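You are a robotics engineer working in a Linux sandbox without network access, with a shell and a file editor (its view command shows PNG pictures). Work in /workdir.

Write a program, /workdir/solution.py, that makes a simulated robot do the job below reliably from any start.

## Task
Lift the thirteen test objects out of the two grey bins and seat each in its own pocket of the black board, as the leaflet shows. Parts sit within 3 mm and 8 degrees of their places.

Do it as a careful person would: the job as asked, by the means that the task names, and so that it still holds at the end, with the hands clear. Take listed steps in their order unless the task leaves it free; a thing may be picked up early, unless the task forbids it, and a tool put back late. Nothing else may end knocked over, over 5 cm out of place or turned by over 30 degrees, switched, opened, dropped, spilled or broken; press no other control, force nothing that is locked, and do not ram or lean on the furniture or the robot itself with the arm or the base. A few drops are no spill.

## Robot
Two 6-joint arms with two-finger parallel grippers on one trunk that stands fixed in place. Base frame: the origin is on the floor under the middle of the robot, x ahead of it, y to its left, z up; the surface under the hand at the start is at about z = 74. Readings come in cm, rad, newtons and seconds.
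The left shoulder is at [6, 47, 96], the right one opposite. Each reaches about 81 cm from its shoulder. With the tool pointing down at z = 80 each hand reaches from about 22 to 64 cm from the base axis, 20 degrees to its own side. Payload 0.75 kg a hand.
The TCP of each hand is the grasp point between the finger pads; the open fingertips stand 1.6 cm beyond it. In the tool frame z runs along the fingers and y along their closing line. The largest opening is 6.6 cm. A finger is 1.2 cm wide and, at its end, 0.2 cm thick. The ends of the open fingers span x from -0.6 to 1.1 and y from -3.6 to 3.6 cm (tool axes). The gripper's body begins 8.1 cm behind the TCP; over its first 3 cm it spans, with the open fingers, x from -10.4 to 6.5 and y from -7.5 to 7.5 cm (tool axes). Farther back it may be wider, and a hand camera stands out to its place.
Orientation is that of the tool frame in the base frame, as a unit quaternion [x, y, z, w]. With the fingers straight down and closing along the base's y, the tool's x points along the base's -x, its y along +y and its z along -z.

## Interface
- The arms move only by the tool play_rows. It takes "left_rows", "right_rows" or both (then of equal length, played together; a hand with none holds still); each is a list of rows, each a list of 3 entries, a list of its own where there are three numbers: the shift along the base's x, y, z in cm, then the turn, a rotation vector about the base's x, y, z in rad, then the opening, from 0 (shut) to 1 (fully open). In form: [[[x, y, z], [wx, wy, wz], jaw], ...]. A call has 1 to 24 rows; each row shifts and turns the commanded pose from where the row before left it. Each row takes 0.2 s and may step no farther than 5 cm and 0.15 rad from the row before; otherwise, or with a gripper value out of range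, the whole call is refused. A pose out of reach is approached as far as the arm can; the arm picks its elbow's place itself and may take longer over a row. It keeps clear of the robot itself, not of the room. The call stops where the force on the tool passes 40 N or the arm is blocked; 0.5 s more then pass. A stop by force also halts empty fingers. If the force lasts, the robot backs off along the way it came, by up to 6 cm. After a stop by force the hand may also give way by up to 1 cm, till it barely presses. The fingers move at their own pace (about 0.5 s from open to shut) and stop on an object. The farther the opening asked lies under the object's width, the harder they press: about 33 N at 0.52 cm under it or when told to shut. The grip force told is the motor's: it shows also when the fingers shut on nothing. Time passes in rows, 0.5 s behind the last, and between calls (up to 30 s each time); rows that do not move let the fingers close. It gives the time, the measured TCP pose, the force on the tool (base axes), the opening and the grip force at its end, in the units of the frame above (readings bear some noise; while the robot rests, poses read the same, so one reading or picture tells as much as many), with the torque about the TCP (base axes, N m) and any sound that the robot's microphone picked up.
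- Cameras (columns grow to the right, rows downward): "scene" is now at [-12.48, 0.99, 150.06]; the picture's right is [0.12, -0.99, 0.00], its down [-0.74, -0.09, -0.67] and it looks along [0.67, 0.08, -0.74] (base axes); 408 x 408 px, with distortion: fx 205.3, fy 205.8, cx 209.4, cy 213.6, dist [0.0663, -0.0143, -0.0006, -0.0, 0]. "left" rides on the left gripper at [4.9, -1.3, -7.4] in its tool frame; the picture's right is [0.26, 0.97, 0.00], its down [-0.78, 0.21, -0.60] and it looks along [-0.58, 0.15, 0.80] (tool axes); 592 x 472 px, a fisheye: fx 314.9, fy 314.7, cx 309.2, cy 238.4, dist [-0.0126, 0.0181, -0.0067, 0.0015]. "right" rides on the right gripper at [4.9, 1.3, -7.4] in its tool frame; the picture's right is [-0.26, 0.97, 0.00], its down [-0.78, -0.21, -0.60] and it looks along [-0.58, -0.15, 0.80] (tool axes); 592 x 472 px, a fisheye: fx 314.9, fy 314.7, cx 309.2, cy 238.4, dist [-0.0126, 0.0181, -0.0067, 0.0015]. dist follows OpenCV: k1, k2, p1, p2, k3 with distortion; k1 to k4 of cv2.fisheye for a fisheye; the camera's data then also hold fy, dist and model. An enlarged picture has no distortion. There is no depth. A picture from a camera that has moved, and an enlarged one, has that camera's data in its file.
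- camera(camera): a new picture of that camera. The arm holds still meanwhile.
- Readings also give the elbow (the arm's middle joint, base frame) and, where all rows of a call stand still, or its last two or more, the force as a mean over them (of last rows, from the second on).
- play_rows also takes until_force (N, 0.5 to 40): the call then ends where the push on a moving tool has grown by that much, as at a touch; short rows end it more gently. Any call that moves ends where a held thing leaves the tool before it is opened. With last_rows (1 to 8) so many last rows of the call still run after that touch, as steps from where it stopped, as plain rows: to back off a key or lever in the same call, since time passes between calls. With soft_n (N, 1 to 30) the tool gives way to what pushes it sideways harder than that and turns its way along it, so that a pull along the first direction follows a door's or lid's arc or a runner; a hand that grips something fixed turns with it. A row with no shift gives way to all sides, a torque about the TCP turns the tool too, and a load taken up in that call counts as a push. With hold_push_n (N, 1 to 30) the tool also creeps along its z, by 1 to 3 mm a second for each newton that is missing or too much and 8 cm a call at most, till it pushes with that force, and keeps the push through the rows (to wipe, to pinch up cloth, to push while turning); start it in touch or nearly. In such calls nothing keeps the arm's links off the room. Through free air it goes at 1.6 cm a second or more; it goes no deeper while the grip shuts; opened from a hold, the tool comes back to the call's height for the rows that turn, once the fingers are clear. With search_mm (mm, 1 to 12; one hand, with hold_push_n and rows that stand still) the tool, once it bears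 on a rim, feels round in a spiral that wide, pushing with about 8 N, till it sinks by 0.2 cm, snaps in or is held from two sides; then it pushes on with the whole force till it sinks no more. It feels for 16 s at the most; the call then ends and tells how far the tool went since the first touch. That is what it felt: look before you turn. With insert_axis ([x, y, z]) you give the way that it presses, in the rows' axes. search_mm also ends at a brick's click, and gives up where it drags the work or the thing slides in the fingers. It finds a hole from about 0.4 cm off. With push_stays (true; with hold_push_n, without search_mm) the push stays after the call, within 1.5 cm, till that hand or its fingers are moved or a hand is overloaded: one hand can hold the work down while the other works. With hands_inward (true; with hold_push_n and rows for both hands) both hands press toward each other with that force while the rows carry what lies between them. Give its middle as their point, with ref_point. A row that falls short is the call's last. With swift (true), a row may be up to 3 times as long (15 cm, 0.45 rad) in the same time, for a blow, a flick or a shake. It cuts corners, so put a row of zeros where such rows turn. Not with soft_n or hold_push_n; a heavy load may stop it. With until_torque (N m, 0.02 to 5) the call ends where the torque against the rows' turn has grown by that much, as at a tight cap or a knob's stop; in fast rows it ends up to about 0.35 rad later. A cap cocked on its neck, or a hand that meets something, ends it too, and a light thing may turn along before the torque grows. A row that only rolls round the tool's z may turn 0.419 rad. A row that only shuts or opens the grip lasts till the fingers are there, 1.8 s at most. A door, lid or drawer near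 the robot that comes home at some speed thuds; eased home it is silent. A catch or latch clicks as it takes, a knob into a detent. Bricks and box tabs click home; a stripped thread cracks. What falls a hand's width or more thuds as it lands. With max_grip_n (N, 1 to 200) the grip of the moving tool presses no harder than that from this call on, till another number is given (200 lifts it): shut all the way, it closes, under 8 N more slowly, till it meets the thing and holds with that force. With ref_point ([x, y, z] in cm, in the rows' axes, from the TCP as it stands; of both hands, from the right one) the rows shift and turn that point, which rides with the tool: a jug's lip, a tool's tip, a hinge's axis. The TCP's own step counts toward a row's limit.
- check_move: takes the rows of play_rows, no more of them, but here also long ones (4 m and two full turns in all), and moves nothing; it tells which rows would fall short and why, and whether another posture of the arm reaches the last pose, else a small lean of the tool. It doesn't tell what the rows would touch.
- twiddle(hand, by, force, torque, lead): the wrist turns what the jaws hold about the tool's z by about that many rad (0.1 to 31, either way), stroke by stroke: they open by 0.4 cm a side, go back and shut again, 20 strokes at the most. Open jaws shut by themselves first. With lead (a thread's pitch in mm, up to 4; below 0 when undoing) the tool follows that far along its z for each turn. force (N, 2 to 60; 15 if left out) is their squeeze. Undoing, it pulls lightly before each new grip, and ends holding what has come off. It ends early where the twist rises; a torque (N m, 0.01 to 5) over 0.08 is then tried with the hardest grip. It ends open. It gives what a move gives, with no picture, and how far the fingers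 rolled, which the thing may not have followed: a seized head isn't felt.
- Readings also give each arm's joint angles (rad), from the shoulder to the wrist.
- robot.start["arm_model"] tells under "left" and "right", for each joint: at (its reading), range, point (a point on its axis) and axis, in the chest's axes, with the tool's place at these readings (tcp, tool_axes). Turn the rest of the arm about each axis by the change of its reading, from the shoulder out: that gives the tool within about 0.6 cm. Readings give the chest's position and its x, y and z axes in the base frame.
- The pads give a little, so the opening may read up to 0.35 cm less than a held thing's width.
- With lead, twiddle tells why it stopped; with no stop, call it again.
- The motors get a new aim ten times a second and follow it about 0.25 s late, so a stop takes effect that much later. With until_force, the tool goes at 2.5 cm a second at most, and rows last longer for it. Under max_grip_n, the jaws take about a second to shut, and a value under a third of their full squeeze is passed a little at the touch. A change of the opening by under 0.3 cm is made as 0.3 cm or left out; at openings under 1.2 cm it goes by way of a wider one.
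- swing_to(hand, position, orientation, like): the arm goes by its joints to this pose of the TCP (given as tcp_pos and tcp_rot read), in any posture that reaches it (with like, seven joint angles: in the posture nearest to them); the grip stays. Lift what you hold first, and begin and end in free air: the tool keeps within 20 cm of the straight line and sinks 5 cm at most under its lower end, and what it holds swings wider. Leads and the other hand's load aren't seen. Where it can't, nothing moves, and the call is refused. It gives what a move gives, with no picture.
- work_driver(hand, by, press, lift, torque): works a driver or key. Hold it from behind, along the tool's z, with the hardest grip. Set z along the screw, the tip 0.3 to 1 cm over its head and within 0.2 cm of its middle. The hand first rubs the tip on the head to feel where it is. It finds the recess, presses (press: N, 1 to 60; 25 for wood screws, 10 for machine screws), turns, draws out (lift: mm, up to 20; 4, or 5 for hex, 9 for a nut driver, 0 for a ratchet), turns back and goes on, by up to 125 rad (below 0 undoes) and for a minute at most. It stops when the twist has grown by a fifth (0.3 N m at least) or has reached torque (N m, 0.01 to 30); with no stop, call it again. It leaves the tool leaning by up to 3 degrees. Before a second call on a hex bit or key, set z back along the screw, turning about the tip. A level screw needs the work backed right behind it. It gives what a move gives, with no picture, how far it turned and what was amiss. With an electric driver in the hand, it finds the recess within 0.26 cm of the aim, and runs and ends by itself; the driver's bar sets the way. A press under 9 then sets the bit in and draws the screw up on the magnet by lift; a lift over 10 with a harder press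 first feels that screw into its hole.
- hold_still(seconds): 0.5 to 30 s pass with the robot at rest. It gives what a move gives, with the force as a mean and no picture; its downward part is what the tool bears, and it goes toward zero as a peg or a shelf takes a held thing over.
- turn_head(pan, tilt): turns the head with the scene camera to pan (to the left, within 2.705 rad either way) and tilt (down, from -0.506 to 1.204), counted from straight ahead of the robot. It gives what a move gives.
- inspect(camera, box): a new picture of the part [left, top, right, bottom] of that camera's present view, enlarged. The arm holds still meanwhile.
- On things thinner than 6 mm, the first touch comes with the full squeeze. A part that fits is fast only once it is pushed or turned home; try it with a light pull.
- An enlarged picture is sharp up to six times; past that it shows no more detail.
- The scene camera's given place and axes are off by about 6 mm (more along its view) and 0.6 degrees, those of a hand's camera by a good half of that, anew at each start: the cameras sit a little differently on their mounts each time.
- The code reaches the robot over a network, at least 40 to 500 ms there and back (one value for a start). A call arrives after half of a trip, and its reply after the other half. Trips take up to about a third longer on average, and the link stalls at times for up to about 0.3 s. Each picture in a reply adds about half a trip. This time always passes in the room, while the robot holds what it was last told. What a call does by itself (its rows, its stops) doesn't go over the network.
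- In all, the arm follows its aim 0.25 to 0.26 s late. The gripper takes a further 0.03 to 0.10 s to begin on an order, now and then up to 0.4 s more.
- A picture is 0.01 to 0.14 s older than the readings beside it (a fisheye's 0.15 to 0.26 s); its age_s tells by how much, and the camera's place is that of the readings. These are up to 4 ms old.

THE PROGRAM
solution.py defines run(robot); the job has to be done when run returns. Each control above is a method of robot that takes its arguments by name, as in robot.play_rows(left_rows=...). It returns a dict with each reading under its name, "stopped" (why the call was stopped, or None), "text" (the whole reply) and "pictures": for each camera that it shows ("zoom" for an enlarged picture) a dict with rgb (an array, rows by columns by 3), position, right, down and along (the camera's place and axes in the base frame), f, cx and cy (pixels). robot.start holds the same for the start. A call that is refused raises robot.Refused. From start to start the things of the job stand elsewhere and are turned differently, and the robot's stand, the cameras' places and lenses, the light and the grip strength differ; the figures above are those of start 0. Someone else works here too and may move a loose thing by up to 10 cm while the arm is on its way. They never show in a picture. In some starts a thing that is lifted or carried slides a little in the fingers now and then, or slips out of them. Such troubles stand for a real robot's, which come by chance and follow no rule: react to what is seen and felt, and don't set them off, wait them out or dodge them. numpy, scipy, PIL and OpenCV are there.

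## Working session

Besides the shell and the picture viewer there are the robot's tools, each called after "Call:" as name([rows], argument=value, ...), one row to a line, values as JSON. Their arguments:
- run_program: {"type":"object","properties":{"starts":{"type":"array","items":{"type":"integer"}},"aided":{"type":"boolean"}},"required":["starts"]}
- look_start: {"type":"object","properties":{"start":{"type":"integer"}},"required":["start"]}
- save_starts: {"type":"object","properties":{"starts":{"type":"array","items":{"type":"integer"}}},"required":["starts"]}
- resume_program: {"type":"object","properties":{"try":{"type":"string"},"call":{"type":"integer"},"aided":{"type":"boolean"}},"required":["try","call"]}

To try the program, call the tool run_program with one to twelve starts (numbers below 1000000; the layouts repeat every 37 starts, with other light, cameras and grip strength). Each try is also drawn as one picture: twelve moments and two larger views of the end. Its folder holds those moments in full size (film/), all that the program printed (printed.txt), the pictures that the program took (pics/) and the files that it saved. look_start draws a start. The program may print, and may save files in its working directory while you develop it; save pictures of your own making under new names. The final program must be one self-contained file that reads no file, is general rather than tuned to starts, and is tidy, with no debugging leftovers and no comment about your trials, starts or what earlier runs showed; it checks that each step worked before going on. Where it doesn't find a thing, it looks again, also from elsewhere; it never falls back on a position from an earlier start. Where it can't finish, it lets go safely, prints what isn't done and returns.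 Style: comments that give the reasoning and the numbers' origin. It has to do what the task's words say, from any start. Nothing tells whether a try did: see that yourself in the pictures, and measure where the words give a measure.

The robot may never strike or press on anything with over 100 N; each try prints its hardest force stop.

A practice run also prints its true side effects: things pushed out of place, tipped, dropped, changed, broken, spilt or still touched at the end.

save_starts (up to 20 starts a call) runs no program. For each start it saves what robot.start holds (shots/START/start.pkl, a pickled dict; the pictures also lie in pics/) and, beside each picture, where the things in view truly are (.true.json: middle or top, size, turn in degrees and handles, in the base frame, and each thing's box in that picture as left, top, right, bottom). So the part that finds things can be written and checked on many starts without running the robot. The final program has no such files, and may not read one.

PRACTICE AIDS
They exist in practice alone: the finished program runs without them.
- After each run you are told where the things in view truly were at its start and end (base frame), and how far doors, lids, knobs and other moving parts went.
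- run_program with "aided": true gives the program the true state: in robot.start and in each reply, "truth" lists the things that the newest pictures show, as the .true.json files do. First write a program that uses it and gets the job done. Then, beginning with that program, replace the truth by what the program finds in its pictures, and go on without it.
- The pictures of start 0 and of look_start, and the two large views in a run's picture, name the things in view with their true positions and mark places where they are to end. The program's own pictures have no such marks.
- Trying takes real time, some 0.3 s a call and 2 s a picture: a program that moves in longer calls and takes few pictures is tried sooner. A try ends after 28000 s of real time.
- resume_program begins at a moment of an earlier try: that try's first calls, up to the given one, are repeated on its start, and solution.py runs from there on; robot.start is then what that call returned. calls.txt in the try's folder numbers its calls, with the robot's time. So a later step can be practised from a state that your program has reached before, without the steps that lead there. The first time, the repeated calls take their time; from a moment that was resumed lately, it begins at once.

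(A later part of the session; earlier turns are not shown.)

```bash
cd /workdir && cat src/p7_job.py
```

```text
# ----------------------------------------------------------------------------------------------
# The job.
# ----------------------------------------------------------------------------------------------

ROWS = [SOLIDS[:4], SOLIDS[4:9], SOLIDS[9:]]  # the leaflet's steps


class Job(Workplace):
    def __init__(self, robot):
        super().__init__(robot)
        self.grips = {}  # each part's grips, worked out once
        self.given_up = set()  # parts that a whole search didn't find

    # Getting ready.

    @staticmethod
    def hanging(heading=0.0, lean=0.0):
        """The turn of a hand that hangs down with its camera toward the robot, and leans out by `lean`."""
        return about(2, heading) @ about(1, -lean) @ np.diag([-1.0, 1, -1])

    def rest_pose(self, arm):
        """Beside the robot: clear of the other arm and of the scene camera's view."""
        return pose(self.hanging(), (24, 54 * arm.side, 102))

    def park(self, arm):
        if length(gap(self.rest_pose(arm), arm.tool)[:3]) > 5:
            arm.travel(self.rest_pose(arm), self.terrain())

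    def make_way(self, arm):
        self.park(self.arms[arm is self.arms[0]])

    def prepare(self):
        """Surveys the table, and shows each hand the board till it has had two good looks at it."""
        for arm in self.arms:
            arm.swing(self.rest_pose(arm))
        self.survey()
        for arm in self.arms[::-1]:
            calibrated, good_looks = self.calibrate(arm), 0
            self.make_way(arm)
            # Till its errors are known a hand stays high, where they only seem to turn the picture.
            for x, y, z, lean, heading in ((-13, 24, 18, 0, 0), (-8, 16, 11, 25, -35), (-16, 12, 14, 15, -20),
                                           (-10, 20, 12, 20, -50), (-14, 6, 12, 30, -30)):
                R = self.hanging(heading * arm.side * DEG, lean * DEG)
                arm.travel(pose(R, self.board.T[:3, 3] + (x, y * arm.side, z)), self.terrain())
                calibrated = calibrated or self.calibrate(arm)
                self.look(arm)
                good_looks += self.board.support > 0.6
                if good_looks == 2:
                    break
            else:
                raise Trouble(f"the {arm.name} camera can't tell where it is")

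    # Finding what has gone missing.

    def peer(self, point):
        """Brings a hand camera to where it sees `point` from 22 cm, just ahead of the fingertips."""
        options = []
        for arm in self.arms:
            heading = np.arctan2(*(point - arm.shoulder)[1::-1])
            tools = pose(self.hanging(heading, np.arange(0, 51, 10) * DEG), point) @ pose(t=(3, 0, -14))
            options += zip(posture_cost(arm, tools), [arm] * len(tools), tools)
        cost, arm, tool = min(options, key=lambda option: option[0])
        if cost < HOPELESS:
            self.make_way(arm)
            arm.jaw = 1.0
            arm.travel(tool, self.terrain())
            return arm, self.look(arm)
        return None, None

    def find(self, solid):
        """Seeks a part where it was, then all over the table, and last of all lying askew anywhere."""
        middle, bins = self.board.T[:3, 3], [box.T[:3, 3] for box in self.bins]
        likely = [self.last_seen[solid]] if solid in self.last_seen else bins
        near = self.last_seen.setdefault(solid, middle)
        tiles = sorted(middle + at_height(grid((22, 22), (46, 23)) - (3, 0), 0), key=lambda tile: length(tile - near))

        def by_hand(point):
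            arm, view = self.peer(point)
            return arm and any(self.hand_search(arm, view, [solid], point, askew=askew) for askew in (False, True))

        def by_scene(point, askew):
            for arm in self.arms:
                self.park(arm)
            view = self.tint("scene", self.zoom(point, 17), self.scene.T)
            return self.search(view, self.scene.T, [solid], point, 13, askew)

        return (any(map(by_hand, likely)) or any(by_scene(tile, False) for tile in tiles)
                or any(map(by_hand, (middle, *bins))) or any(by_scene(tile, True) for tile in tiles))

    # Planning.

    def plans(self, solid):
        """Ever more thorough plans for a part, made only as they are asked for."""
        terrain, seat, seats = self.terrain([solid]), self.seat(solid), {}
        for arm in self.arms:
            # A part is let go 0.3 cm over its pocket's floor. It is aimed 0.05 cm short, because a hand that meets
            # the chamfer gives way outward: into the pocket from the near side, but onto the rim from the far one.
            # At the end of its reach an arm gains by leaning the part back; with its near edge in, it tips home.
            foot, inward = seat[:3, 3] - UP * solid.height / 2, unit((arm.shoulder - seat[:3, 3]) * (1 - UP))
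            hinge, aim = np.cross(UP, inward) * DEG, foot + 0.05 * inward + 0.3 * UP
            seats[arm] = [(pose(turn(lean * hinge), aim + 0.04 * lean * UP) @ shifted(seat, -foot), cost)
                          for lean, cost in ((0, 0), (4, 5), (8, 12), (12, 24))]
        for thorough, downs in ((False, solid.downs[:1]), (True, solid.downs[:1]), (True, solid.downs)):
            if (solid, thorough) not in self.grips:
                self.grips[solid, thorough] = Grips.of(solid, thorough)
            yield Plan(self.grips[solid, thorough], self.arms, terrain, seats, self.stops(solid, downs))

    def free_spots(self, solid):
        """Spots on the table 8.5 cm before the board, where both arms reach."""
        spots = [np.array([self.board.T[0, 3] - 19, y]) for y in (-14, 0, 14)]
        others = [part.T[:2, 3] for other, part in self.parts.items() if other is not solid]
        return [spot for spot in spots if all(length(other - spot) > 7 for other in others)]

    def stops(self, solid, downs):
        """Poses, with their costs, in which a part can be set down to be taken anew."""
        stops = [(solid.resting(down, *spot, TABLE_Z, yaw), 12 * isinstance(solid, Ball) + 2 * (down[2] > -1))
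                 for spot in self.free_spots(solid) for down in downs for yaw in solid.yaws(down, 15 * DEG)]
        if isinstance(solid, Ball):
            # The ball might roll off the table; the spool's pocket holds it about as deep as its own.
            nest = next(other for other in SOLIDS if other.name == "wooden spool")
            if nest not in self.seated:
                stops.append((pose(t=np.r_[self.seat(nest)[:2, 3], self.seat(solid)[2, 3] + 0.1]), 0))
        return stops

    @staticmethod
    def choose(plans, ask):
        """The first plan whose answer isn't awkward, or else the best, with that answer."""
        answers = []
        for plan in plans:
            answers.append((plan, ask(plan)))
            if answers[-1][1][0] < AWKWARD:
                break
        return min(answers, key=lambda answer: answer[1][0])

    @staticmethod
    def hand_cost(arm, tool, opening, terrain):
        return posture_cost(arm, tool[None])[0] + terrain.cost(moved(tool, arm.gripper.points(opening)))

    # Taking a part.

    def check_parts(self, arm, solid):
        """Looks ahead, and seeks anew the parts that don't show as expected, since someone may have moved them."""
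        view = self.look(arm)
        for other, part in list(self.parts.items()):
            near = other not in self.seated and length(part.T[:3, 3] - arm.tool[:3, 3]) < 16
            if near and part.shown > 0.3 and part.support < (0.6 if other is solid else 0.25):
                self.last_seen[other] = part.T[:3, 3]
                found = self.hand_search(arm, view, [other], part.T[:3, 3], least=max(0.55, part.support + 0.1))
                if other is solid and not found and part.support < 0.35:
                    self.mirages.append((solid, part.T[:3, 3]))
                    self.lose(solid, part.T[:3, 3])
                    raise Trouble(f"the {solid.name} isn't where it was")

    def straddle(self, arm, solid, tool, opening):
        """Lowers the open fingers round a part, looking before each move, unless it turns out to be seated."""
        planned, terrain = self.parts[solid].T, self.terrain()
        grip, allowed = inverse(planned) @ tool, self.hand_cost(arm, tool, opening, self.terrain([solid])) + 20
        self.make_way(arm)
        arm.rise(terrain)
        arm.jaw = opening / Gripper.FULL
        # The first look is from back along the fingers, which keeps the part in the picture.
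        arm.travel(tool @ pose(t=(0, 0, -4)), terrain)
        if length(planned[:3, 3] - self.seat(solid)[:3, 3]) < 0.6 and self.check_seat(arm, solid):
            return False
        for height in (terrain.lift(tool[None], arm.points())[0] - 0.8, 1.0, 0):
            self.check_parts(arm, solid)
            now, terrain = solid.like(self.parts[solid].T, planned), self.terrain([solid])
            # Where the fingertips would graze something, the grip may be up to 0.25 cm shallower.
            tool = now @ grip
            tool = shifted(tool, UP * np.clip(terrain.intrusion(moved(tool, arm.gripper.points(opening)))[0], 0, 0.25))
            # The hand follows a part that is up to 1.5 cm or 20 degrees off; any farther, and it is planned anew.
            far_off = length(gap(now, planned) * [1, 1, 1, 4, 4, 4]) > 1.5
            if far_off or self.hand_cost(arm, tool, opening, terrain) > allowed:
                raise Trouble(f"the grip planned for the {solid.name} no longer suits")
            arm.line_to(shifted(tool, UP * height))
        if length(gap(arm.tool, tool)[:3]) > 0.25:
            arm.line_to(tool, touching=True)
        return True

    def draw_out(self, solid):
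        """Draws a part that leaves no room for a grip 2.5 cm aside, with one fingertip just behind its top."""
        corners, around, others = moved(self.parts[solid].T, solid.hull.corners), self.terrain(), self.terrain([solid])
        # The tip goes 0.6 cm under the part's top, or over the ball's middle, where a bin's walls have drawn back.
        middle = np.r_[corners[:, :2].mean(0), min(corners[:, 2].min() + 2.8, corners[:, 2].max() - 0.6)]
        options = []
        for arm, side, angles in itertools.product(self.arms, (1, -1), grid((180, 10), (30, 15)) * DEG):
            R = self.hanging(*angles)
            way = side * R[:, 1]
            tip = middle + way * (((corners - middle) @ way).min() - 0.4)
            tool = pose(R, tip) @ pose(t=(-Gripper.PAD[0], side * Gripper.FULL / 2, -Gripper.TIP_Z))
            cost = (self.hand_cost(arm, tool, Gripper.FULL, around) + others.cost(corners + 2.5 * way + 0.8 * UP)
                    + self.hand_cost(arm, shifted(tool, 2.9 * way), Gripper.FULL, others))
            options.append((cost, arm, tool, way))
        cost, arm, tool, way = min(options, key=lambda option: option[0])
        if cost < HOPELESS and self.straddle(arm, solid, tool, Gripper.FULL):
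            self.lose(solid, middle + 2.5 * way)
            arm.line_to(shifted(arm.tool, 2.9 * way), 0.3, touching=True)
            arm.rise(around)

    def pick(self, solid):
        """Takes a part up. Returns the arm and the plan, or nothing if the part turns out to be seated."""
        planned = self.parts[solid].T
        plan, (cost, arm, g, tool) = self.choose(self.plans(solid), lambda plan: plan.first_grip(planned))
        if cost >= HOPELESS:
            if plan.direct.min() < HOPELESS:  # its pocket can be reached, so it is where the part lies that hinders
                self.draw_out(solid)
            raise Impossible(f"no grip takes the {solid.name} to its pocket")
        opening = plan.grips.openings[g]
        if not self.straddle(arm, solid, tool, opening):
            return None
        arm.set_jaw(0)
        # The pads give, so the opening reads up to 0.35 cm less than the part's width.
        if not -0.7 < arm.gripper.width - plan.grips.widths[g] < 0.4:
            arm.set_jaw(opening)
            raise Trouble(f"the fingers didn't close on the {solid.name} as expected")
        # Closing centres the part and squares it with the pads.
        off = (inverse(arm.tool) @ self.parts.pop(solid).T - inverse(tool) @ planned)[:3, 3]
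        arm.cargo = Body(solid, shifted(inverse(plan.grips.tools[g]), off * [1, 0, 1]))
        plan.terrain = self.terrain()
        arm.rise(plan.terrain)
        self.look(arm)
        return arm, plan

    # Putting it down.

    def put(self, arm, plans=()):
        """Takes the part to its pocket or to a stop, and plans anew whenever it has slid too far in the fingers."""
        solid = arm.cargo.model
        for _ in range(4):
            plan, (cost, place, tool) = self.choose(itertools.chain(plans, self.plans(solid)),
                                                    lambda plan: plan.destination(arm))
            if cost >= HOPELESS:
                break
            plans, aim = [plan], tool @ arm.cargo.T
            allowed = self.hand_cost(arm, tool, arm.gripper.width + 2 * RELEASE, plan.terrain) + 20
            arm.travel(tool, plan.terrain)
            self.look(arm)
            if arm.cargo.support < 0.3:
                break
            if self.lower(arm, aim, plan.terrain, allowed):
                self.let_go(arm, placed(solid, solid.like(place, aim), LEVEL))
                if length(place[:2, 3] - self.seat(solid)[:2, 3]) < 2:
                    self.check_seat(arm, solid)
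                return
        self.set_aside(arm)

    def miss(self, arm, place):
        """How far the part's foot is from its place: the worst of its corners sideways, and upward."""
        solid, now = arm.cargo.model, arm.tool @ arm.cargo.T
        wanted = moved(solid.like(place, now), solid.hull.corners)
        off = (moved(now, solid.hull.corners) - wanted)[wanted[:, 2] < wanted[:, 2].min() + 1.0]
        return length(off[:, :2]).max(), off[:, 2].max()

    def lower(self, arm, place, terrain, allowed):
        """Lowers the part to its place, looking after each move. Returns whether it got there."""
        solid = arm.cargo.model
        depth = terrain.intrusion(moved(place, solid.hull.corners))[0] - Terrain.MARGINS[0, 1]
        in_pocket, start = depth > 0.3, arm.tool

        def move(height, touching=False):
            """Brings the part, as it now lies in the fingers, to `height` over its place, unless that is awkward."""
            tool = solid.like(place, start @ arm.cargo.T) @ inverse(arm.cargo.T)
            if self.hand_cost(arm, tool, arm.gripper.width + 2 * RELEASE, terrain) > allowed:
                return False
            arm.line_to(shifted(tool, UP * height), 1.2 if height > depth + 0.5 else 0.4, touching)
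            if in_pocket or not touching:
                self.look(arm)
            return True

        if not in_pocket:
            return move(0.7) and move(0.05, touching=True)
        for sunk in (0.4, 0.3, 0.25):  # a foot that is past the chamfer, 0.15 cm deep, can only slide home
            # Play and chamfer take in a foot that is 0.22 cm off, and the way down adds about 0.1 cm.
            for height in (1.0, 0.3, 0.25, 0.2, 0.2):
                if not move(depth + height):
                    return False
                if height < 1 and self.miss(arm, place)[0] < 0.13:
                    break
            if not move(0, touching=True):
                return False
            if self.miss(arm, place)[1] < depth - sunk:
                return True
        return False

    def let_go(self, arm, part):
        """Opens the fingers only a little, to spare the neighbours; 0.2 cm of it is the pads' give."""
        self.parts[part.model], arm.cargo = part, None
        arm.set_jaw(arm.gripper.width + 2 * RELEASE + 0.2)
        arm.rise(self.terrain())

    def set_aside(self, arm):
        """Sets a part that has no place to go on the table just as it is held, to be found and taken anew."""
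        solid, terrain = arm.cargo.model, self.terrain()
        spot = min(self.free_spots(solid) or [arm.tool[:2, 3]], key=lambda spot: length(spot - arm.shoulder[:2]))
        heading = np.arctan2(*(spot - arm.shoulder[:2])[::-1])
        turns = self.hanging(heading, np.arange(0, 61, 5) * DEG)
        tools = pose(turns, np.r_[spot, TABLE_Z]) @ pose(t=-arm.cargo.T[:3, 3])
        tools = shifted(tools, np.outer(terrain.intrusion(moved(tools, arm.points()))[:, 0], UP))
        heights = (tools @ arm.cargo.T)[:, 2, 3]  # the lower its middle, the less it can topple
        tool = tools[np.argmin(posture_cost(arm, tools) + 10 * heights)]
        arm.travel(tool, terrain)
        arm.line_to(tool, 0.6, touching=True)
        self.let_go(arm, placed(solid, arm.tool @ arm.cargo.T, ASKEW))
        self.lose(solid, spot)

    # Checking.

    def sits(self, view, camera, solid, blockers=()):
        """Fits a part from home up to perched on its pocket's rim. Returns the best fit and whether it is home."""
        seat = solid.like(self.seat(solid), self.parts[solid].T)
        fits = [placed(solid, seat, SEATED)]
        fits += [placed(solid, shifted(seat, UP * z), spread((0.15, 0.15, 0.25), 4)) for z in (0, 0.4, 0.8, 1.2)]
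        lumps = [lump for other, part in self.parts.items() if other is not solid for lump in part.lumps]
        lumps = [lump.at(inverse(camera)) for lump in (self.board.model.rim.at(self.board.T), *lumps)]
        for part in fits:
            fit([view], Body(None, camera), [part], [*blockers, *lumps], 0.5, 4)
        # A fit that lies under the pocket's floor has mistaken its depth.
        possible = [part for part in fits if part is fits[0] or part.T[2, 3] > seat[2, 3] - 0.2]
        best = max(possible, key=lambda part: part.support + 0.05 * (part is fits[1]))
        off = gap(solid.like(best.T, seat), seat)
        # The task allows 3 mm and 8 degrees; the rest is left for the error of the fit.
        return best, best.support > 0.4 and length(off[:3]) < 0.24 and length(off[3:]) < 6 * DEG

    def check_seat(self, arm, solid):
        """Tells from a hand picture whether the part is home; if not, notes how it lies."""
        seat = solid.like(self.seat(solid), self.parts[solid].T)
        self.parts[solid] = placed(solid, seat, ASKEW)
        view = self.look(arm)
        best, home = self.sits(view, arm.tool @ arm.mount, solid, self.fingers(arm))
        if home:
            self.parts[solid] = placed(solid, seat, SEATED)
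            self.seated.add(solid)
        elif best.support > 0.55:
            self.parts[solid] = placed(solid, best.T, ASKEW)
        else:
            self.lose(solid, seat[:3, 3])
            raise Trouble(f"the {solid.name} isn't in its pocket")
        return home

    def review(self):
        """Goes over the whole board, by the scene camera and by hand where that leaves a doubt."""
        for arm in self.arms:
            self.park(arm)
        view = self.zoom(self.board.T[:3, 3], 20)
        for solid in [solid for solid in SOLIDS if solid in self.seated]:
            if not self.sits(view, self.scene.T, solid)[1]:
                self.seated.discard(solid)
                arm, _ = self.peer(self.seat(solid)[:3, 3])
                if arm:
                    self.attempt(self.check_seat, arm, solid)

    # The whole.

    def attempt(self, step, *arguments):
        """Runs a step; after trouble, sorts out what the hands hold. Returns the trouble, if any."""
        try:
            step(*arguments)
        except (Trouble, self.robot.Refused, np.linalg.LinAlgError) as trouble:
            for arm in self.arms:
                if arm.cargo:
                    arm.read(self.robot.hold_still(seconds=2))  # time for the fingers to close and a part to settle
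                    if arm.empty:
                        self.lose(arm.cargo.model, arm.tool[:3, 3])
                        arm.cargo = None
            return trouble

    def advance(self, solid):
        """Brings a part one move nearer to its pocket."""
        for arm in self.arms:
            if arm.cargo:
                return self.put(arm)
        # Any missing part could be in the hand's way, so all are sought first.
        for other in SOLIDS:
            if other not in self.parts and other not in self.given_up and not self.find(other):
                self.given_up.add(other)
        if solid not in self.parts:
            raise Impossible(f"the {solid.name} can't be found")
        taken = self.pick(solid)
        if taken:
            self.put(taken[0], [taken[1]])

    def do(self):
        """Fills the board row by row, and returns what is left undone, with the reasons.

        A part that can't be done gets another turn at the end of its row, and again in two more rounds."""
        troubles = {}
        for _ in range(3):
            self.given_up.clear()
            for solid in (solid for row in ROWS for solid in row * 2):
                for _ in range(8):  # three moves at the most, and the rest for mishaps
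                    if solid in self.seated:
                        break
                    troubles[solid] = self.attempt(self.advance, solid)
                    if isinstance(troubles[solid], Impossible):
                        break
            for arm in self.arms * 2:
                if arm.cargo:
                    self.attempt(self.set_aside, arm)
            self.attempt(self.review)
            if len(self.seated) == len(SOLIDS):
                break
        return {solid: troubles.get(solid) for solid in SOLIDS if solid not in self.seated}


def run(robot):
    job = Job(robot)
    trouble = job.attempt(job.prepare) and job.attempt(job.prepare)  # a second time if the first one fails
    undone = {solid: trouble for solid in SOLIDS} if trouble else job.do()
    for arm in job.arms:
        job.attempt(job.park, arm)
    for solid, trouble in undone.items():
        print(f"Not done: the {solid.name} isn't in its pocket" + (f" ({trouble})." if trouble else "."))
    if not undone:
        print("All thirteen parts are seated.")
```

```bash
cd /workdir && cat src/p4_arm.py src/p5_plan.py
```

```text
# ----------------------------------------------------------------------------------------------
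# The arms. Three poses of a hand are kept apart: as commanded, as read from the motors, and the
# true one, which is in the frame in which the board was found and is learnt from the hand camera.
# ----------------------------------------------------------------------------------------------


class Trouble(Exception):
    """A step didn't go as planned; the job looks again and plans anew."""


class Impossible(Trouble):
    """Trying again at once won't help."""


class Arm:
    # Links (cm) and the kink in the upper arm (rad), as in robot.start["arm_model"].
    UPPER, KINK, FORE, HAND = 30.585, 0.196, 30.0, 19.97
    TOOL = np.array([[0, 0, 1], [0, 1, 0], [-1, 0, 0]])
    # Joint ranges, just within those of the arm model. The elbow is never driven straighter than 0.3,
    # and the wrist is kept bent one way, so that the arm never has to flip its forearm.
    LOW, HIGH = np.array([-3.05, -1.8, 0.3, -3.05, 0.08, -3.05]), np.array([3.05, 1.221, 3.1, 3.05, 2.19, 3.05])
    # A joint rests off its command (mrad) by a constant, by its sag for each cm of the weight's lever, and by
    # friction. These are measured as commands less readings, and only seed an estimate that learns from every move.
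    LAGS = np.array([(0, 0, 2.8), (0, 0.42, 2.2), (0, 0.2, 2.2), (0, 1.5, 2.8), (0, 0.6, 2.8), (0, 0, 2.8)])
    LAG_SPREADS = np.array([(1.5, 0, 1.2), (3, 0.1, 0.9), (3, 0.1, 1), (2, 0.8, 1.5), (2, 0.4, 1.5), (2, 0, 1.5)])
    LAG_SCATTER = np.array([1.0, 2.5, 4.0, 2.5, 3.0, 2.5])
    # Spreads of what puts the true pose off the read one: the joints' zeros, their sag under the hand's weight,
    # the shoulder's place, the hand's seat on the wrist, and a rest that changes with posture. Together they
    # make the "some millimetres and 2 to 6 degrees" of the robot's description.
    ERRORS = np.r_[np.full(6, 1.0 * DEG), np.full(6, 0.7 * DEG), spread(0.8, 0.6), spread(0.3, 2.0), spread(0.12, 0.5)]

    def __init__(self, robot, name):
        self.robot, self.name, self.side = robot, name, 1 if name == "left" else -1
        self.shoulder = np.array(robot.start["arm_model"][name]["point"][1]) + robot.start["chest position"]
        self.mirror = np.array([-self.side, 1, 1, -self.side, 1, -self.side])  # the left joints count the other way
        self.gripper = Gripper(self.side)
        self.read(robot.start)
        self.command, self.jaw = self.forward(self.q), self.gripper.width / Gripper.FULL
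        self.offset = np.zeros(6)  # the joints as commanded, less as read
        self.adrift = True  # the commanded pose isn't known exactly
        self.lags, self.lag_covariance = self.LAGS.copy(), np.eye(3) * self.LAG_SPREADS[:, None] ** 2
        self.mount = inverse(self.command) @ View(robot.start["pictures"][name]).given
        self.errors, self.covariance, self.seen_at = np.zeros(len(self.ERRORS)), np.diag(self.ERRORS ** 2), self.q
        self.cargo = None  # a Body in the tool's frame

    def read(self, reply):
        self.q = np.delete(reply[f"{self.name}_joint angles"], 2) * self.mirror  # the third reading is no joint
        self.gripper.width = reply[f"{self.name}_width"]

    @property
    def empty(self):
        """Whether the fingers have shut on nothing: no part is thinner than 1.4 cm."""
        return self.gripper.width < 0.5

    # Kinematics, for one posture or a stack of them.

    def chain(self, q):
        """The tool's pose, each joint's axis, and a point on each axis."""
        base = about(2, q[..., 0])
        elbow = self.shoulder + (base @ about(1, q[..., 1] + self.KINK))[..., 2] * self.UPPER
        fore = base @ about(1, q[..., 1] + q[..., 2] - np.pi / 2)
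        wrist, rolled = elbow + fore[..., 0] * self.FORE, fore @ about(0, q[..., 3])
        hand = rolled @ about(1, q[..., 4]) @ about(0, q[..., 5])
        axes = np.stack([base[..., 2], base[..., 1], base[..., 1], fore[..., 0], rolled[..., 1], hand[..., 0]], -2)
        points = np.stack([self.shoulder + 0 * elbow] * 2 + [elbow] + [wrist] * 3, -2)
        return pose(hand @ self.TOOL, wrist + hand[..., 0] * self.HAND), axes, points

    def forward(self, q):
        return self.chain(q)[0]

    @staticmethod
    def levers(T, axes, points):
        """The lever about each joint of the hand's weight, which is taken to act 12 cm behind the TCP."""
        return np.cross(axes, T[..., None, :3, 3] - 12 * T[..., None, :3, 2] - points)[..., 2]

    def solve(self, T):
        """The joints for a read pose, and the reach to spare; beyond its reach the wrist stops short."""
        x, y, z = np.moveaxis(T[..., :3, 3] - self.HAND * T[..., :3, 2] - self.shoulder, -1, 0)
        distance, slope = np.sqrt(x * x + y * y + z * z), np.arctan2(np.hypot(x, y), z)
        # The upper arm, which sags 7 mrad past its command, can't be lowered to level: a low wrist needs a bent elbow.
        beyond = np.maximum(slope - self.KINK - self.HIGH[1] - 0.007, 0)
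        least = np.maximum(beyond + np.arcsin(np.minimum(np.sin(beyond) * self.UPPER / self.FORE, 1)),
                           self.LOW[2] - self.KINK)
        squares, product = self.UPPER ** 2 + self.FORE ** 2, 2 * self.UPPER * self.FORE
        bend = np.maximum(np.arccos(np.clip((distance ** 2 - squares) / product, -1, 1)), least)
        upper = slope - np.arctan2(self.FORE * np.sin(bend), self.UPPER + self.FORE * np.cos(bend))
        fore = about(2, np.arctan2(y, x)) @ about(1, upper + bend - np.pi / 2)
        R = fore.swapaxes(-1, -2) @ T[..., :3, :3] @ self.TOOL.T
        q = [np.arctan2(y, x), upper - self.KINK, bend + self.KINK, np.arctan2(R[..., 1, 0], -R[..., 2, 0]),
             np.arccos(np.clip(R[..., 0, 0], -1, 1)), np.arctan2(R[..., 0, 1], R[..., 0, 2])]
        return np.stack(q, -1), np.sqrt(squares + product * np.cos(least)) - distance

    # The true pose. A Kalman filter keeps the errors listed in ERRORS.

    def effects(self, q):
        """The read pose, and how each error shifts and turns the hand from there."""
        T, axes, points = self.chain(q)
        joints = np.concatenate([np.cross(axes, T[..., None, :3, 3] - points), axes], -1).swapaxes(-1, -2)
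        sag = self.levers(T, axes, points)[..., None, :] / [1, 50, 30, 8, 8, 8]  # as shares of the usual levers
        lever = T[..., :3, 3] - [50, 0, TABLE_Z]
        rest = np.eye(6) * self.nearness(q)[..., None, None]
        return T, np.concatenate([joints, joints * sag, carried(np.eye(4), lever), carried(T, 0 * lever), rest], -1)

    def nearness(self, q):
        """How much of the posture's own error still holds at q; it fades over 0.8 rad from the last look."""
        return np.exp(-length(q - self.seen_at) / 0.8)

    def true(self, q):
        """The best estimate of the hand's true pose at the readings q."""
        T, effects = self.effects(q)
        return nudged(T, effects @ self.errors)

    @property
    def tool(self):
        return self.true(self.q)

    def joints_for(self, T):
        """The joints that put the hand truly at T, and the reach to spare."""
        q, spare = self.solve(T)
        for _ in range(2):
            q, spare = self.solve(nudged(T, -self.effects(q)[1] @ self.errors))
        return q, spare

    def expected_camera(self):
        """Moves the filter on to the present posture; gives the camera as it should stand."""
        kept = np.r_[np.ones(len(self.ERRORS) - 6), np.full(6, 0.95 * self.nearness(self.q))]
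        self.errors, self.seen_at = self.errors * kept, self.q
        self.covariance = self.covariance * np.outer(kept, kept) + np.diag(self.ERRORS ** 2 * (1 - kept ** 2))
        tool = self.tool
        self.to_camera = carried(np.eye(4), tool[:3, :3] @ self.mount[:3, 3]) @ self.effects(self.q)[1]
        return Body(None, tool @ self.mount, self.to_camera @ self.covariance @ self.to_camera.T)

    def learn(self, camera):
        """Takes over what a fit made of the expected camera."""
        gain = self.covariance @ self.to_camera.T @ np.linalg.inv(camera.prior)
        self.errors = self.errors + gain @ gap(camera.T, camera.expected)
        self.covariance = self.covariance + gain @ (camera.covariance - camera.prior) @ gain.T

    # Moving.

    def send(self, commands):
        """Plays rows through the commanded poses, within the limits of 5 cm and 0.15 rad a row and 24 rows a call."""
        rows = []
        for T in commands:
            step = gap(T, self.command)
            for left in range(int(max(length(step[:3]) / 4.5, length(step[3:]) / 0.14)) + 1, 0, -1):
                # The robot rounds what it is sent; rounding here keeps track of its commanded pose.
                step = gap(T, self.command) / left
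                rows.append([step[:3].round(2).tolist(), step[3:].round(3).tolist(), round(self.jaw, 2)])
                self.command = nudged(self.command, np.r_[rows[-1][0], rows[-1][1]])
        for first in range(0, len(rows), 24):
            reply = self.robot.play_rows(**{f"{self.name}_rows": rows[first:first + 24]})
            self.read(reply)
            if reply["stopped"] or self.cargo and self.empty:
                self.command, self.offset, self.adrift = self.forward(self.q), np.zeros(6), True
                raise Trouble(f"{self.name} arm: {reply['stopped'] or 'its part has slipped out'}")

    def swing(self, T):
        """Goes to a pose given outright, after which the commanded pose is known exactly."""
        like = np.insert(self.solve(T)[0] * self.mirror, 2, 0)
        position, orientation = T[:3, 3].round(2), Rotation.from_matrix(T[:3, :3]).as_quat().round(3)
        self.read(self.robot.swing_to(hand=self.name, position=position.tolist(), orientation=orientation.tolist(),
                                      like=like.tolist()))
        self.command, self.adrift = pose(Rotation.from_quat(orientation).as_matrix(), position), False
        self.offset = self.solve(self.command)[0] - self.q

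    def lag_terms(self, q, direction):
        """What the three lags of each joint are multiplied by; friction grows with the load on the joint."""
        levers = self.levers(*self.chain(q))
        return np.stack([1 + 0 * levers, levers, direction * np.maximum(np.abs(levers) / 10, 1)], -1)

    def learn_lags(self, direction):
        """One step of recursive least squares for each joint that has just moved."""
        terms = self.lag_terms(self.q, direction)
        self.lag_covariance[:, 0, 0] += 0.3 ** 2  # the constant may drift
        shared = (self.lag_covariance @ terms[..., None])[..., 0] * np.abs(direction)[:, None]
        gain = shared / ((shared * terms).sum(1) + self.LAG_SCATTER ** 2)[:, None]
        surprise = 1000 * self.offset - (terms * self.lags).sum(1)
        self.lags += gain * np.clip(surprise, -4 * self.LAG_SCATTER, 4 * self.LAG_SCATTER)[:, None]
        self.lag_covariance -= gain[:, :, None] * shared[:, None]

    def follow(self, path, pace, touching=False):
        """Moves through the postures in `path` at up to `pace` cm a row.

        Each joint's command leads it by its lag, so where a joint turns back its slack is taken up first.
        A move that may end `touching` something tells nothing of the lags."""
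        commands, last, turned_at, direction = [self.q + self.offset], self.q, self.q, np.zeros(6)
        for q in path:
            moving = np.abs(q - turned_at) > 0.0008  # half an encoder's step
            direction, turned_at = np.where(moving, np.sign(q - turned_at), direction), np.where(moving, q, turned_at)
            lead = np.where(direction, (self.lag_terms(q, direction) * self.lags).sum(1) / 1000, self.offset)
            commands, last = commands + [last + lead, q + lead], q
        commands = np.clip(commands, self.LOW, self.HIGH)
        steps = gap(self.forward(commands[1:]), self.forward(commands[:-1]))
        way = np.r_[0, np.cumsum(np.maximum(length(steps[:, :3]), self.HAND * length(steps[:, 3:])))]
        # The arm strays by about a twentieth of its step and takes some six rows to get over it, so
        # the last rows shrink by 0.3 each; it then lands within about a millimetre.
        stations, step = [0.0], 0.0
        while len(stations) < 2 or stations[-1] < way[-1]:
            step = min(pace, step + 0.6, 0.3 * (way[-1] - stations[-1]) + 0.025)
            stations.append(stations[-1] + step)
        self.send(self.forward(np.array([np.interp(stations[1:], way, joint) for joint in commands.T]).T))
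        self.offset = commands[-1] - self.q
        if not (touching or self.adrift):
            self.learn_lags(direction)

    def line_to(self, T, pace=1.2, touching=False):
        """Moves the hand in a straight line to the true pose T."""
        start = self.tool
        shares = np.linspace(0, 1, int(length(gap(T, start)[:3]) / 0.5) + 2)[1:, None]
        self.follow(self.joints_for(nudged(start, gap(T, start) * shares))[0], pace, touching)

    def set_jaw(self, width):
        self.jaw = float(np.clip(width / Gripper.FULL, 0, 1))
        self.send([self.command])

    def points(self):
        """Points round the hand and what it holds, in the tool's frame."""
        points = self.gripper.points(max(self.gripper.width, self.jaw * Gripper.FULL))
        return points if self.cargo is None else np.vstack([points, moved(self.cargo.T, self.cargo.model.hull.corners)])

    def rise(self, terrain):
        """Goes straight up till the hand and what it holds are clear for travel."""
        for _ in range(3):
            lift = terrain.lift(self.tool[None], self.points())[0] + 3 * self.adrift  # swing_to needs free air
            if lift < 0.6:
                break
            self.line_to(shifted(self.tool, UP * lift))
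            if self.adrift:
                self.swing(self.forward(self.q + self.offset))

    def travel(self, T, terrain):
        """Goes by the joints to T, or to where it is clear above T, and over all that lies between."""
        self.rise(terrain)
        if self.adrift:
            self.swing(self.forward(self.q + self.offset))
        poses = self.true(np.linspace(self.q, self.joints_for(T)[0], 41))
        heights, lifts = poses[:, 2, 3], terrain.lift(poses, self.points())
        if self.cargo is None:
            # Someone may have moved a part, so an empty hand passes 1.5 cm over the tallest that a bin could hold.
            tallest = Bin.FLOOR_Z + max(solid.height for solid in SOLIDS)
            lifts = np.maximum(lifts, tallest + 1.5 - moved(poses, self.points())[..., 2].min(1))
        way = np.r_[0, np.cumsum(length(gap(poses[1:], poses[:-1]) * [1, 1, 0, 8, 8, 8]))]
        # Where the hand is fast it strays more, so it gets up to 1 cm more room there.
        lowest = heights + lifts + np.minimum(np.minimum(way, way[-1] - way) / 6, 1)
        # Climbs start early, at a slope of 1 in 1, and there are no dips between two humps.
        wanted = np.maximum((lowest - np.abs(way - way[:, None])).max(1), np.linspace(heights[0], T[2, 3], len(way)))
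        wanted = np.minimum(np.maximum.accumulate(wanted), np.maximum.accumulate(wanted[::-1])[::-1])
        self.follow(self.joints_for(shifted(poses, np.outer(wanted - heights, UP)))[0], 2.6)
# ----------------------------------------------------------------------------------------------
# Planning. The far pockets are reached only with an outstretched arm and a hand that leans by up
# to 60 degrees, which a bin's walls rarely allow, and some only by the other arm. So a part is
# set down on the table and taken anew wherever no single grip is good at both ends.
# ----------------------------------------------------------------------------------------------

HOPELESS, AWKWARD = 1000.0, 30.0  # costs; a move that is easy in every way costs about 1
RELEASE = 0.45  # how far each finger is drawn back from a part that has been put down


class Terrain:
    """The height of whatever stands on the table. Hands come straight down, so heights tell all."""

    CELL, CORNER, SHAPE = 0.25, np.array([5.0, -80.0]), (380, 640)  # a map of all that the arms reach
    # Margins (cm) beside and above things, and the cost of a hand that comes within them.
    # The first is about how well a hand is placed, the last how far a fast one strays.
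    MARGINS = np.array([(0.2, 0.05, HOPELESS), (0.5, 0.2, 3.0), (0.9, 0.4, 1.0), (1.5, 0.7, 0.4)])

    def __init__(self, lumps):
        height = np.full(self.SHAPE, TABLE_Z, np.float32)
        for lump in lumps:
            (i0, j0), (i1, j1) = self.cells(lump.corners.min(0)), self.cells(lump.corners.max(0))
            xy = self.CORNER + self.CELL * (np.dstack(np.mgrid[i0:i1 + 1, j0:j1 + 1]) + 0.5)
            upward = np.where(np.abs(lump.planes[:, 2]) < 1e-4, 1e-4, lump.planes[:, 2])
            # Upright faces are moved out by half a cell, so that thin walls don't fall between cells.
            z = (0.1 * length(lump.planes[:, :2]) - xy @ lump.planes[:, :2].T - lump.planes[:, 3]) / upward
            top = np.minimum(z[..., upward > 0].min(-1), lump.corners[:, 2].max())
            patch = height[i0:i1 + 1, j0:j1 + 1]
            patch[:] = np.where(top >= z[..., upward < 0].max(-1), np.maximum(top, patch), patch)
        sizes = 2 * np.rint(self.MARGINS[:, 0] / self.CELL).astype(int) + 1
        discs = [cv2.getStructuringElement(cv2.MORPH_ELLIPSE, (size, size)) for size in sizes]
        self.heights = np.dstack([cv2.dilate(height, disc) for disc in discs]) + np.float32(self.MARGINS[:, 1])

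    def cells(self, points):
        cells = np.clip((points[..., :2] - self.CORNER) / self.CELL, 0, np.array(self.SHAPE) - 1)
        return np.moveaxis(cells, -1, 0).astype(int)

    def intrusion(self, points):
        """How deep each set of points dips into each margin."""
        i, j = self.cells(points)
        return (self.heights[i, j] - points[..., 2:].astype(np.float32)).max(-2)

    def cost(self, points):
        return np.clip(self.intrusion(points) / 0.2, 0, 1) @ self.MARGINS[:, 2]

    def lift(self, tools, points):
        """How far each pose of a hand has to rise to pass 1.5 cm over everything."""
        return self.intrusion(moved(tools, points))[:, -1] + 0.8


class Grips:
    """The ways to hold a solid: tool poses in its frame, with the jaws' widths and a cost for each."""

    # How much less deep than usual the fingertips go, the play between each open finger and the solid,
    # and the cost of that. The hand is placed to about 0.2 cm, so the last way is left for tight corners.
    WAYS = [(0, 0.75, 0), (0.3, 0.75, 3), (0.3, 0.25, 10)]

    def __init__(self, solid, tools, widths, costs, plays):
        self.solid, self.tools, self.widths, self.costs = solid, tools, widths, costs
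        across = np.abs(moved(inverse(tools), solid.hull.corners)[..., 1]).max(1)
        self.openings = np.minimum(2 * (across + plays), Gripper.FULL)

    @classmethod
    def of(cls, solid, thorough):
        """Each pinch, either way round and from every 5 degrees about it, but for twins of one another.

        Only a thorough set has the awkward pinches and ways."""
        kept, known = [], set()
        for (axis, middle, width, cost), (back, play, extra) in itertools.product(solid.pinches, cls.WAYS):
            if (cost >= 5 or extra) and not thorough:
                continue
            down = np.array([0, 1.0, 0]) if abs(axis[2]) > 0.9 else -UP
            ways = [(axis, 0)] if isinstance(solid, Ball) else itertools.product((axis, -axis), range(0, 360, 5))
            for y, angle in ways:
                z = turn(y * angle * DEG) @ down
                tool = pose(np.c_[np.cross(y, z), y, z], middle - back * z) @ pose(t=-Gripper.PAD)
                if (play, *np.rint(tool * 97).flat) not in known:
                    known |= {(play, *np.rint(twin * 97).flat) for twin in solid.turns @ tool}
                    kept.append((tool, width, cost + extra, play))
        return cls(solid, *map(np.array, zip(*kept)))

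    def rate(self, arm, place, terrain, openings):
        """For each grip, the cost and pose of the best hand that holds the solid so at `place`."""
        tools = (place @ self.solid.turns)[None] @ self.tools[:, None]
        costs = np.full(tools.shape[:2], HOPELESS)
        # A hand that leans by more than 66 degrees, or 22 to the side, would have its body on the table.
        tried = (tools[..., 2, 2] < -np.cos(66 * DEG)) & (np.abs(tools[..., 2, 1]) < np.sin(22 * DEG))
        if tried.any():
            tried[tried] = arm.solve(tools[tried])[1] > -3
        if tried.any():
            costs[tried] = posture_cost(arm, tools[tried])
            # Of the many turns of a round solid, only the handiest are checked for room.
            tried &= (costs < HOPELESS) & (costs <= np.sort(costs, 1)[:, :100 if len(costs) == 1 else 24][:, -1:])
            costs[~tried] = HOPELESS
            costs[tried] += terrain.cost(moved(tools[tried], arm.gripper.points(openings[np.nonzero(tried)[0]])))
        best = np.arange(len(costs)), costs.argmin(1)
        return costs[best], tools[best]


def posture_cost(arm, tools):
    """The cost of each of some poses of a hand: nothing where it is easy, then growing with the square."""
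    q, spare = arm.joints_for(tools)

    def over(value, easy, scale):
        return (np.maximum(value - easy, 0) / scale) ** 2

    # The hand leans with its camera underneath, which then sees the board ever more edgewise.
    lean = np.arcsin(-tools[:, 2, 0])
    cost = over(lean, 15 * DEG, 30 * DEG) + over(-lean, 0, 30 * DEG) + over(np.abs(tools[:, 2, 1]), 0, 0.15)
    # Reach has to be left for corrections. A motor's zero can be a degree off, so the shoulder may
    # meet its stop at a reading of 1.20 already.
    cost += over(-spare, -2.5, 1.5) + over(-spare, -0.5, 0.25) + over(q[:, 1], 1.17, 0.01)
    # The wrist keeps away from its stops, and from being straight, where a small step rolls it far.
    cost += (over(np.abs(q[:, 3]), 0.8, 0.8) + over(-q[:, 4], -0.6, 0.2) + over(q[:, 4], 1.8, 0.25)
             + over(np.abs(q[:, 5]), 1.0, 2.0) + over(np.abs(q[:, 5]), 2.6, 0.2))
    within = ((q[:, 3:] > arm.LOW[3:] + 0.05) & (q[:, 3:] < arm.HIGH[3:] - 0.05)).all(1)
    return np.where(within & (spare > -0.3), cost, HOPELESS)


class Plan:
    """The cheapest way from where a solid is to its seat, with up to two stops on the way.

    Stops and seats are (pose, cost) pairs, and each stop gets the cost of going on from there."""

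    MOVE = 4.0  # the cost of one more pick and place

    def __init__(self, grips, arms, terrain, seats, stops):
        self.grips, self.arms, self.terrain, self.seats, self.stops = grips, arms, terrain, seats, stops
        # For each arm and grip, the cost of the rest of the way: straight to the seat, and by any way.
        self.direct = np.array([np.min([self.putting(arm, grips, T)[0] + cost for T, cost in seats[arm]], 0)
                                for arm in arms])
        self.onward, self.stop_costs = self.direct, None

    def putting(self, arm, grips, place):
        return grips.rate(arm, place, self.terrain, grips.widths + 2 * RELEASE)

    def add_stops(self):
        """Rating the stops takes seconds, so it is left till one could be of use."""
        if self.stop_costs is None:
            grips, self.stop_costs = self.grips, np.zeros(0)
            if self.stops:
                at_stop = np.array([[grips.rate(arm, T, self.terrain, grips.openings)[0] + cost / 2
                                     for arm in self.arms] for T, cost in self.stops])
                for _ in range(2):
                    self.stop_costs = self.MOVE + (at_stop + grips.costs + self.onward).min((1, 2))
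                    self.onward = np.minimum(self.onward, (at_stop + self.stop_costs[:, None, None]).min(0))

    def first_grip(self, place):
        """The cost of the whole way from `place`, and the arm, grip and hand pose to begin it with."""
        costs, tools = zip(*[self.grips.rate(arm, place, self.terrain, self.grips.openings) for arm in self.arms])
        costs = np.array(costs) + self.grips.costs
        if (costs + self.direct).min() > costs.min() + self.direct.min() + self.MOVE:
            self.add_stops()
        a, g = np.unravel_index((costs + self.onward).argmin(), costs.shape)
        return (costs + self.onward)[a, g], self.arms[a], g, tools[a][g]

    def destination(self, arm):
        """Where to take the solid as it now lies in the hand: the cost, the solid's place and the hand's pose."""
        grip = Grips(self.grips.solid, inverse(arm.cargo.T)[None], np.array([arm.gripper.width]), np.zeros(1), 0)

        def rated(places):
            ratings = [self.putting(arm, grip, T) for T, _ in places]
            return [(costs[0] + cost, T, tools[0]) for (T, cost), (costs, tools) in zip(places, ratings)]

        options = rated(self.seats[arm])
        if min(option[0] for option in options) > min(self.direct.min() + 2 * self.MOVE, HOPELESS - 1):
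            self.add_stops()
            options += rated([(T, cost / 2 + rest) for (T, cost), rest in zip(self.stops, self.stop_costs)])
        return min(options, key=lambda option: option[0])
```

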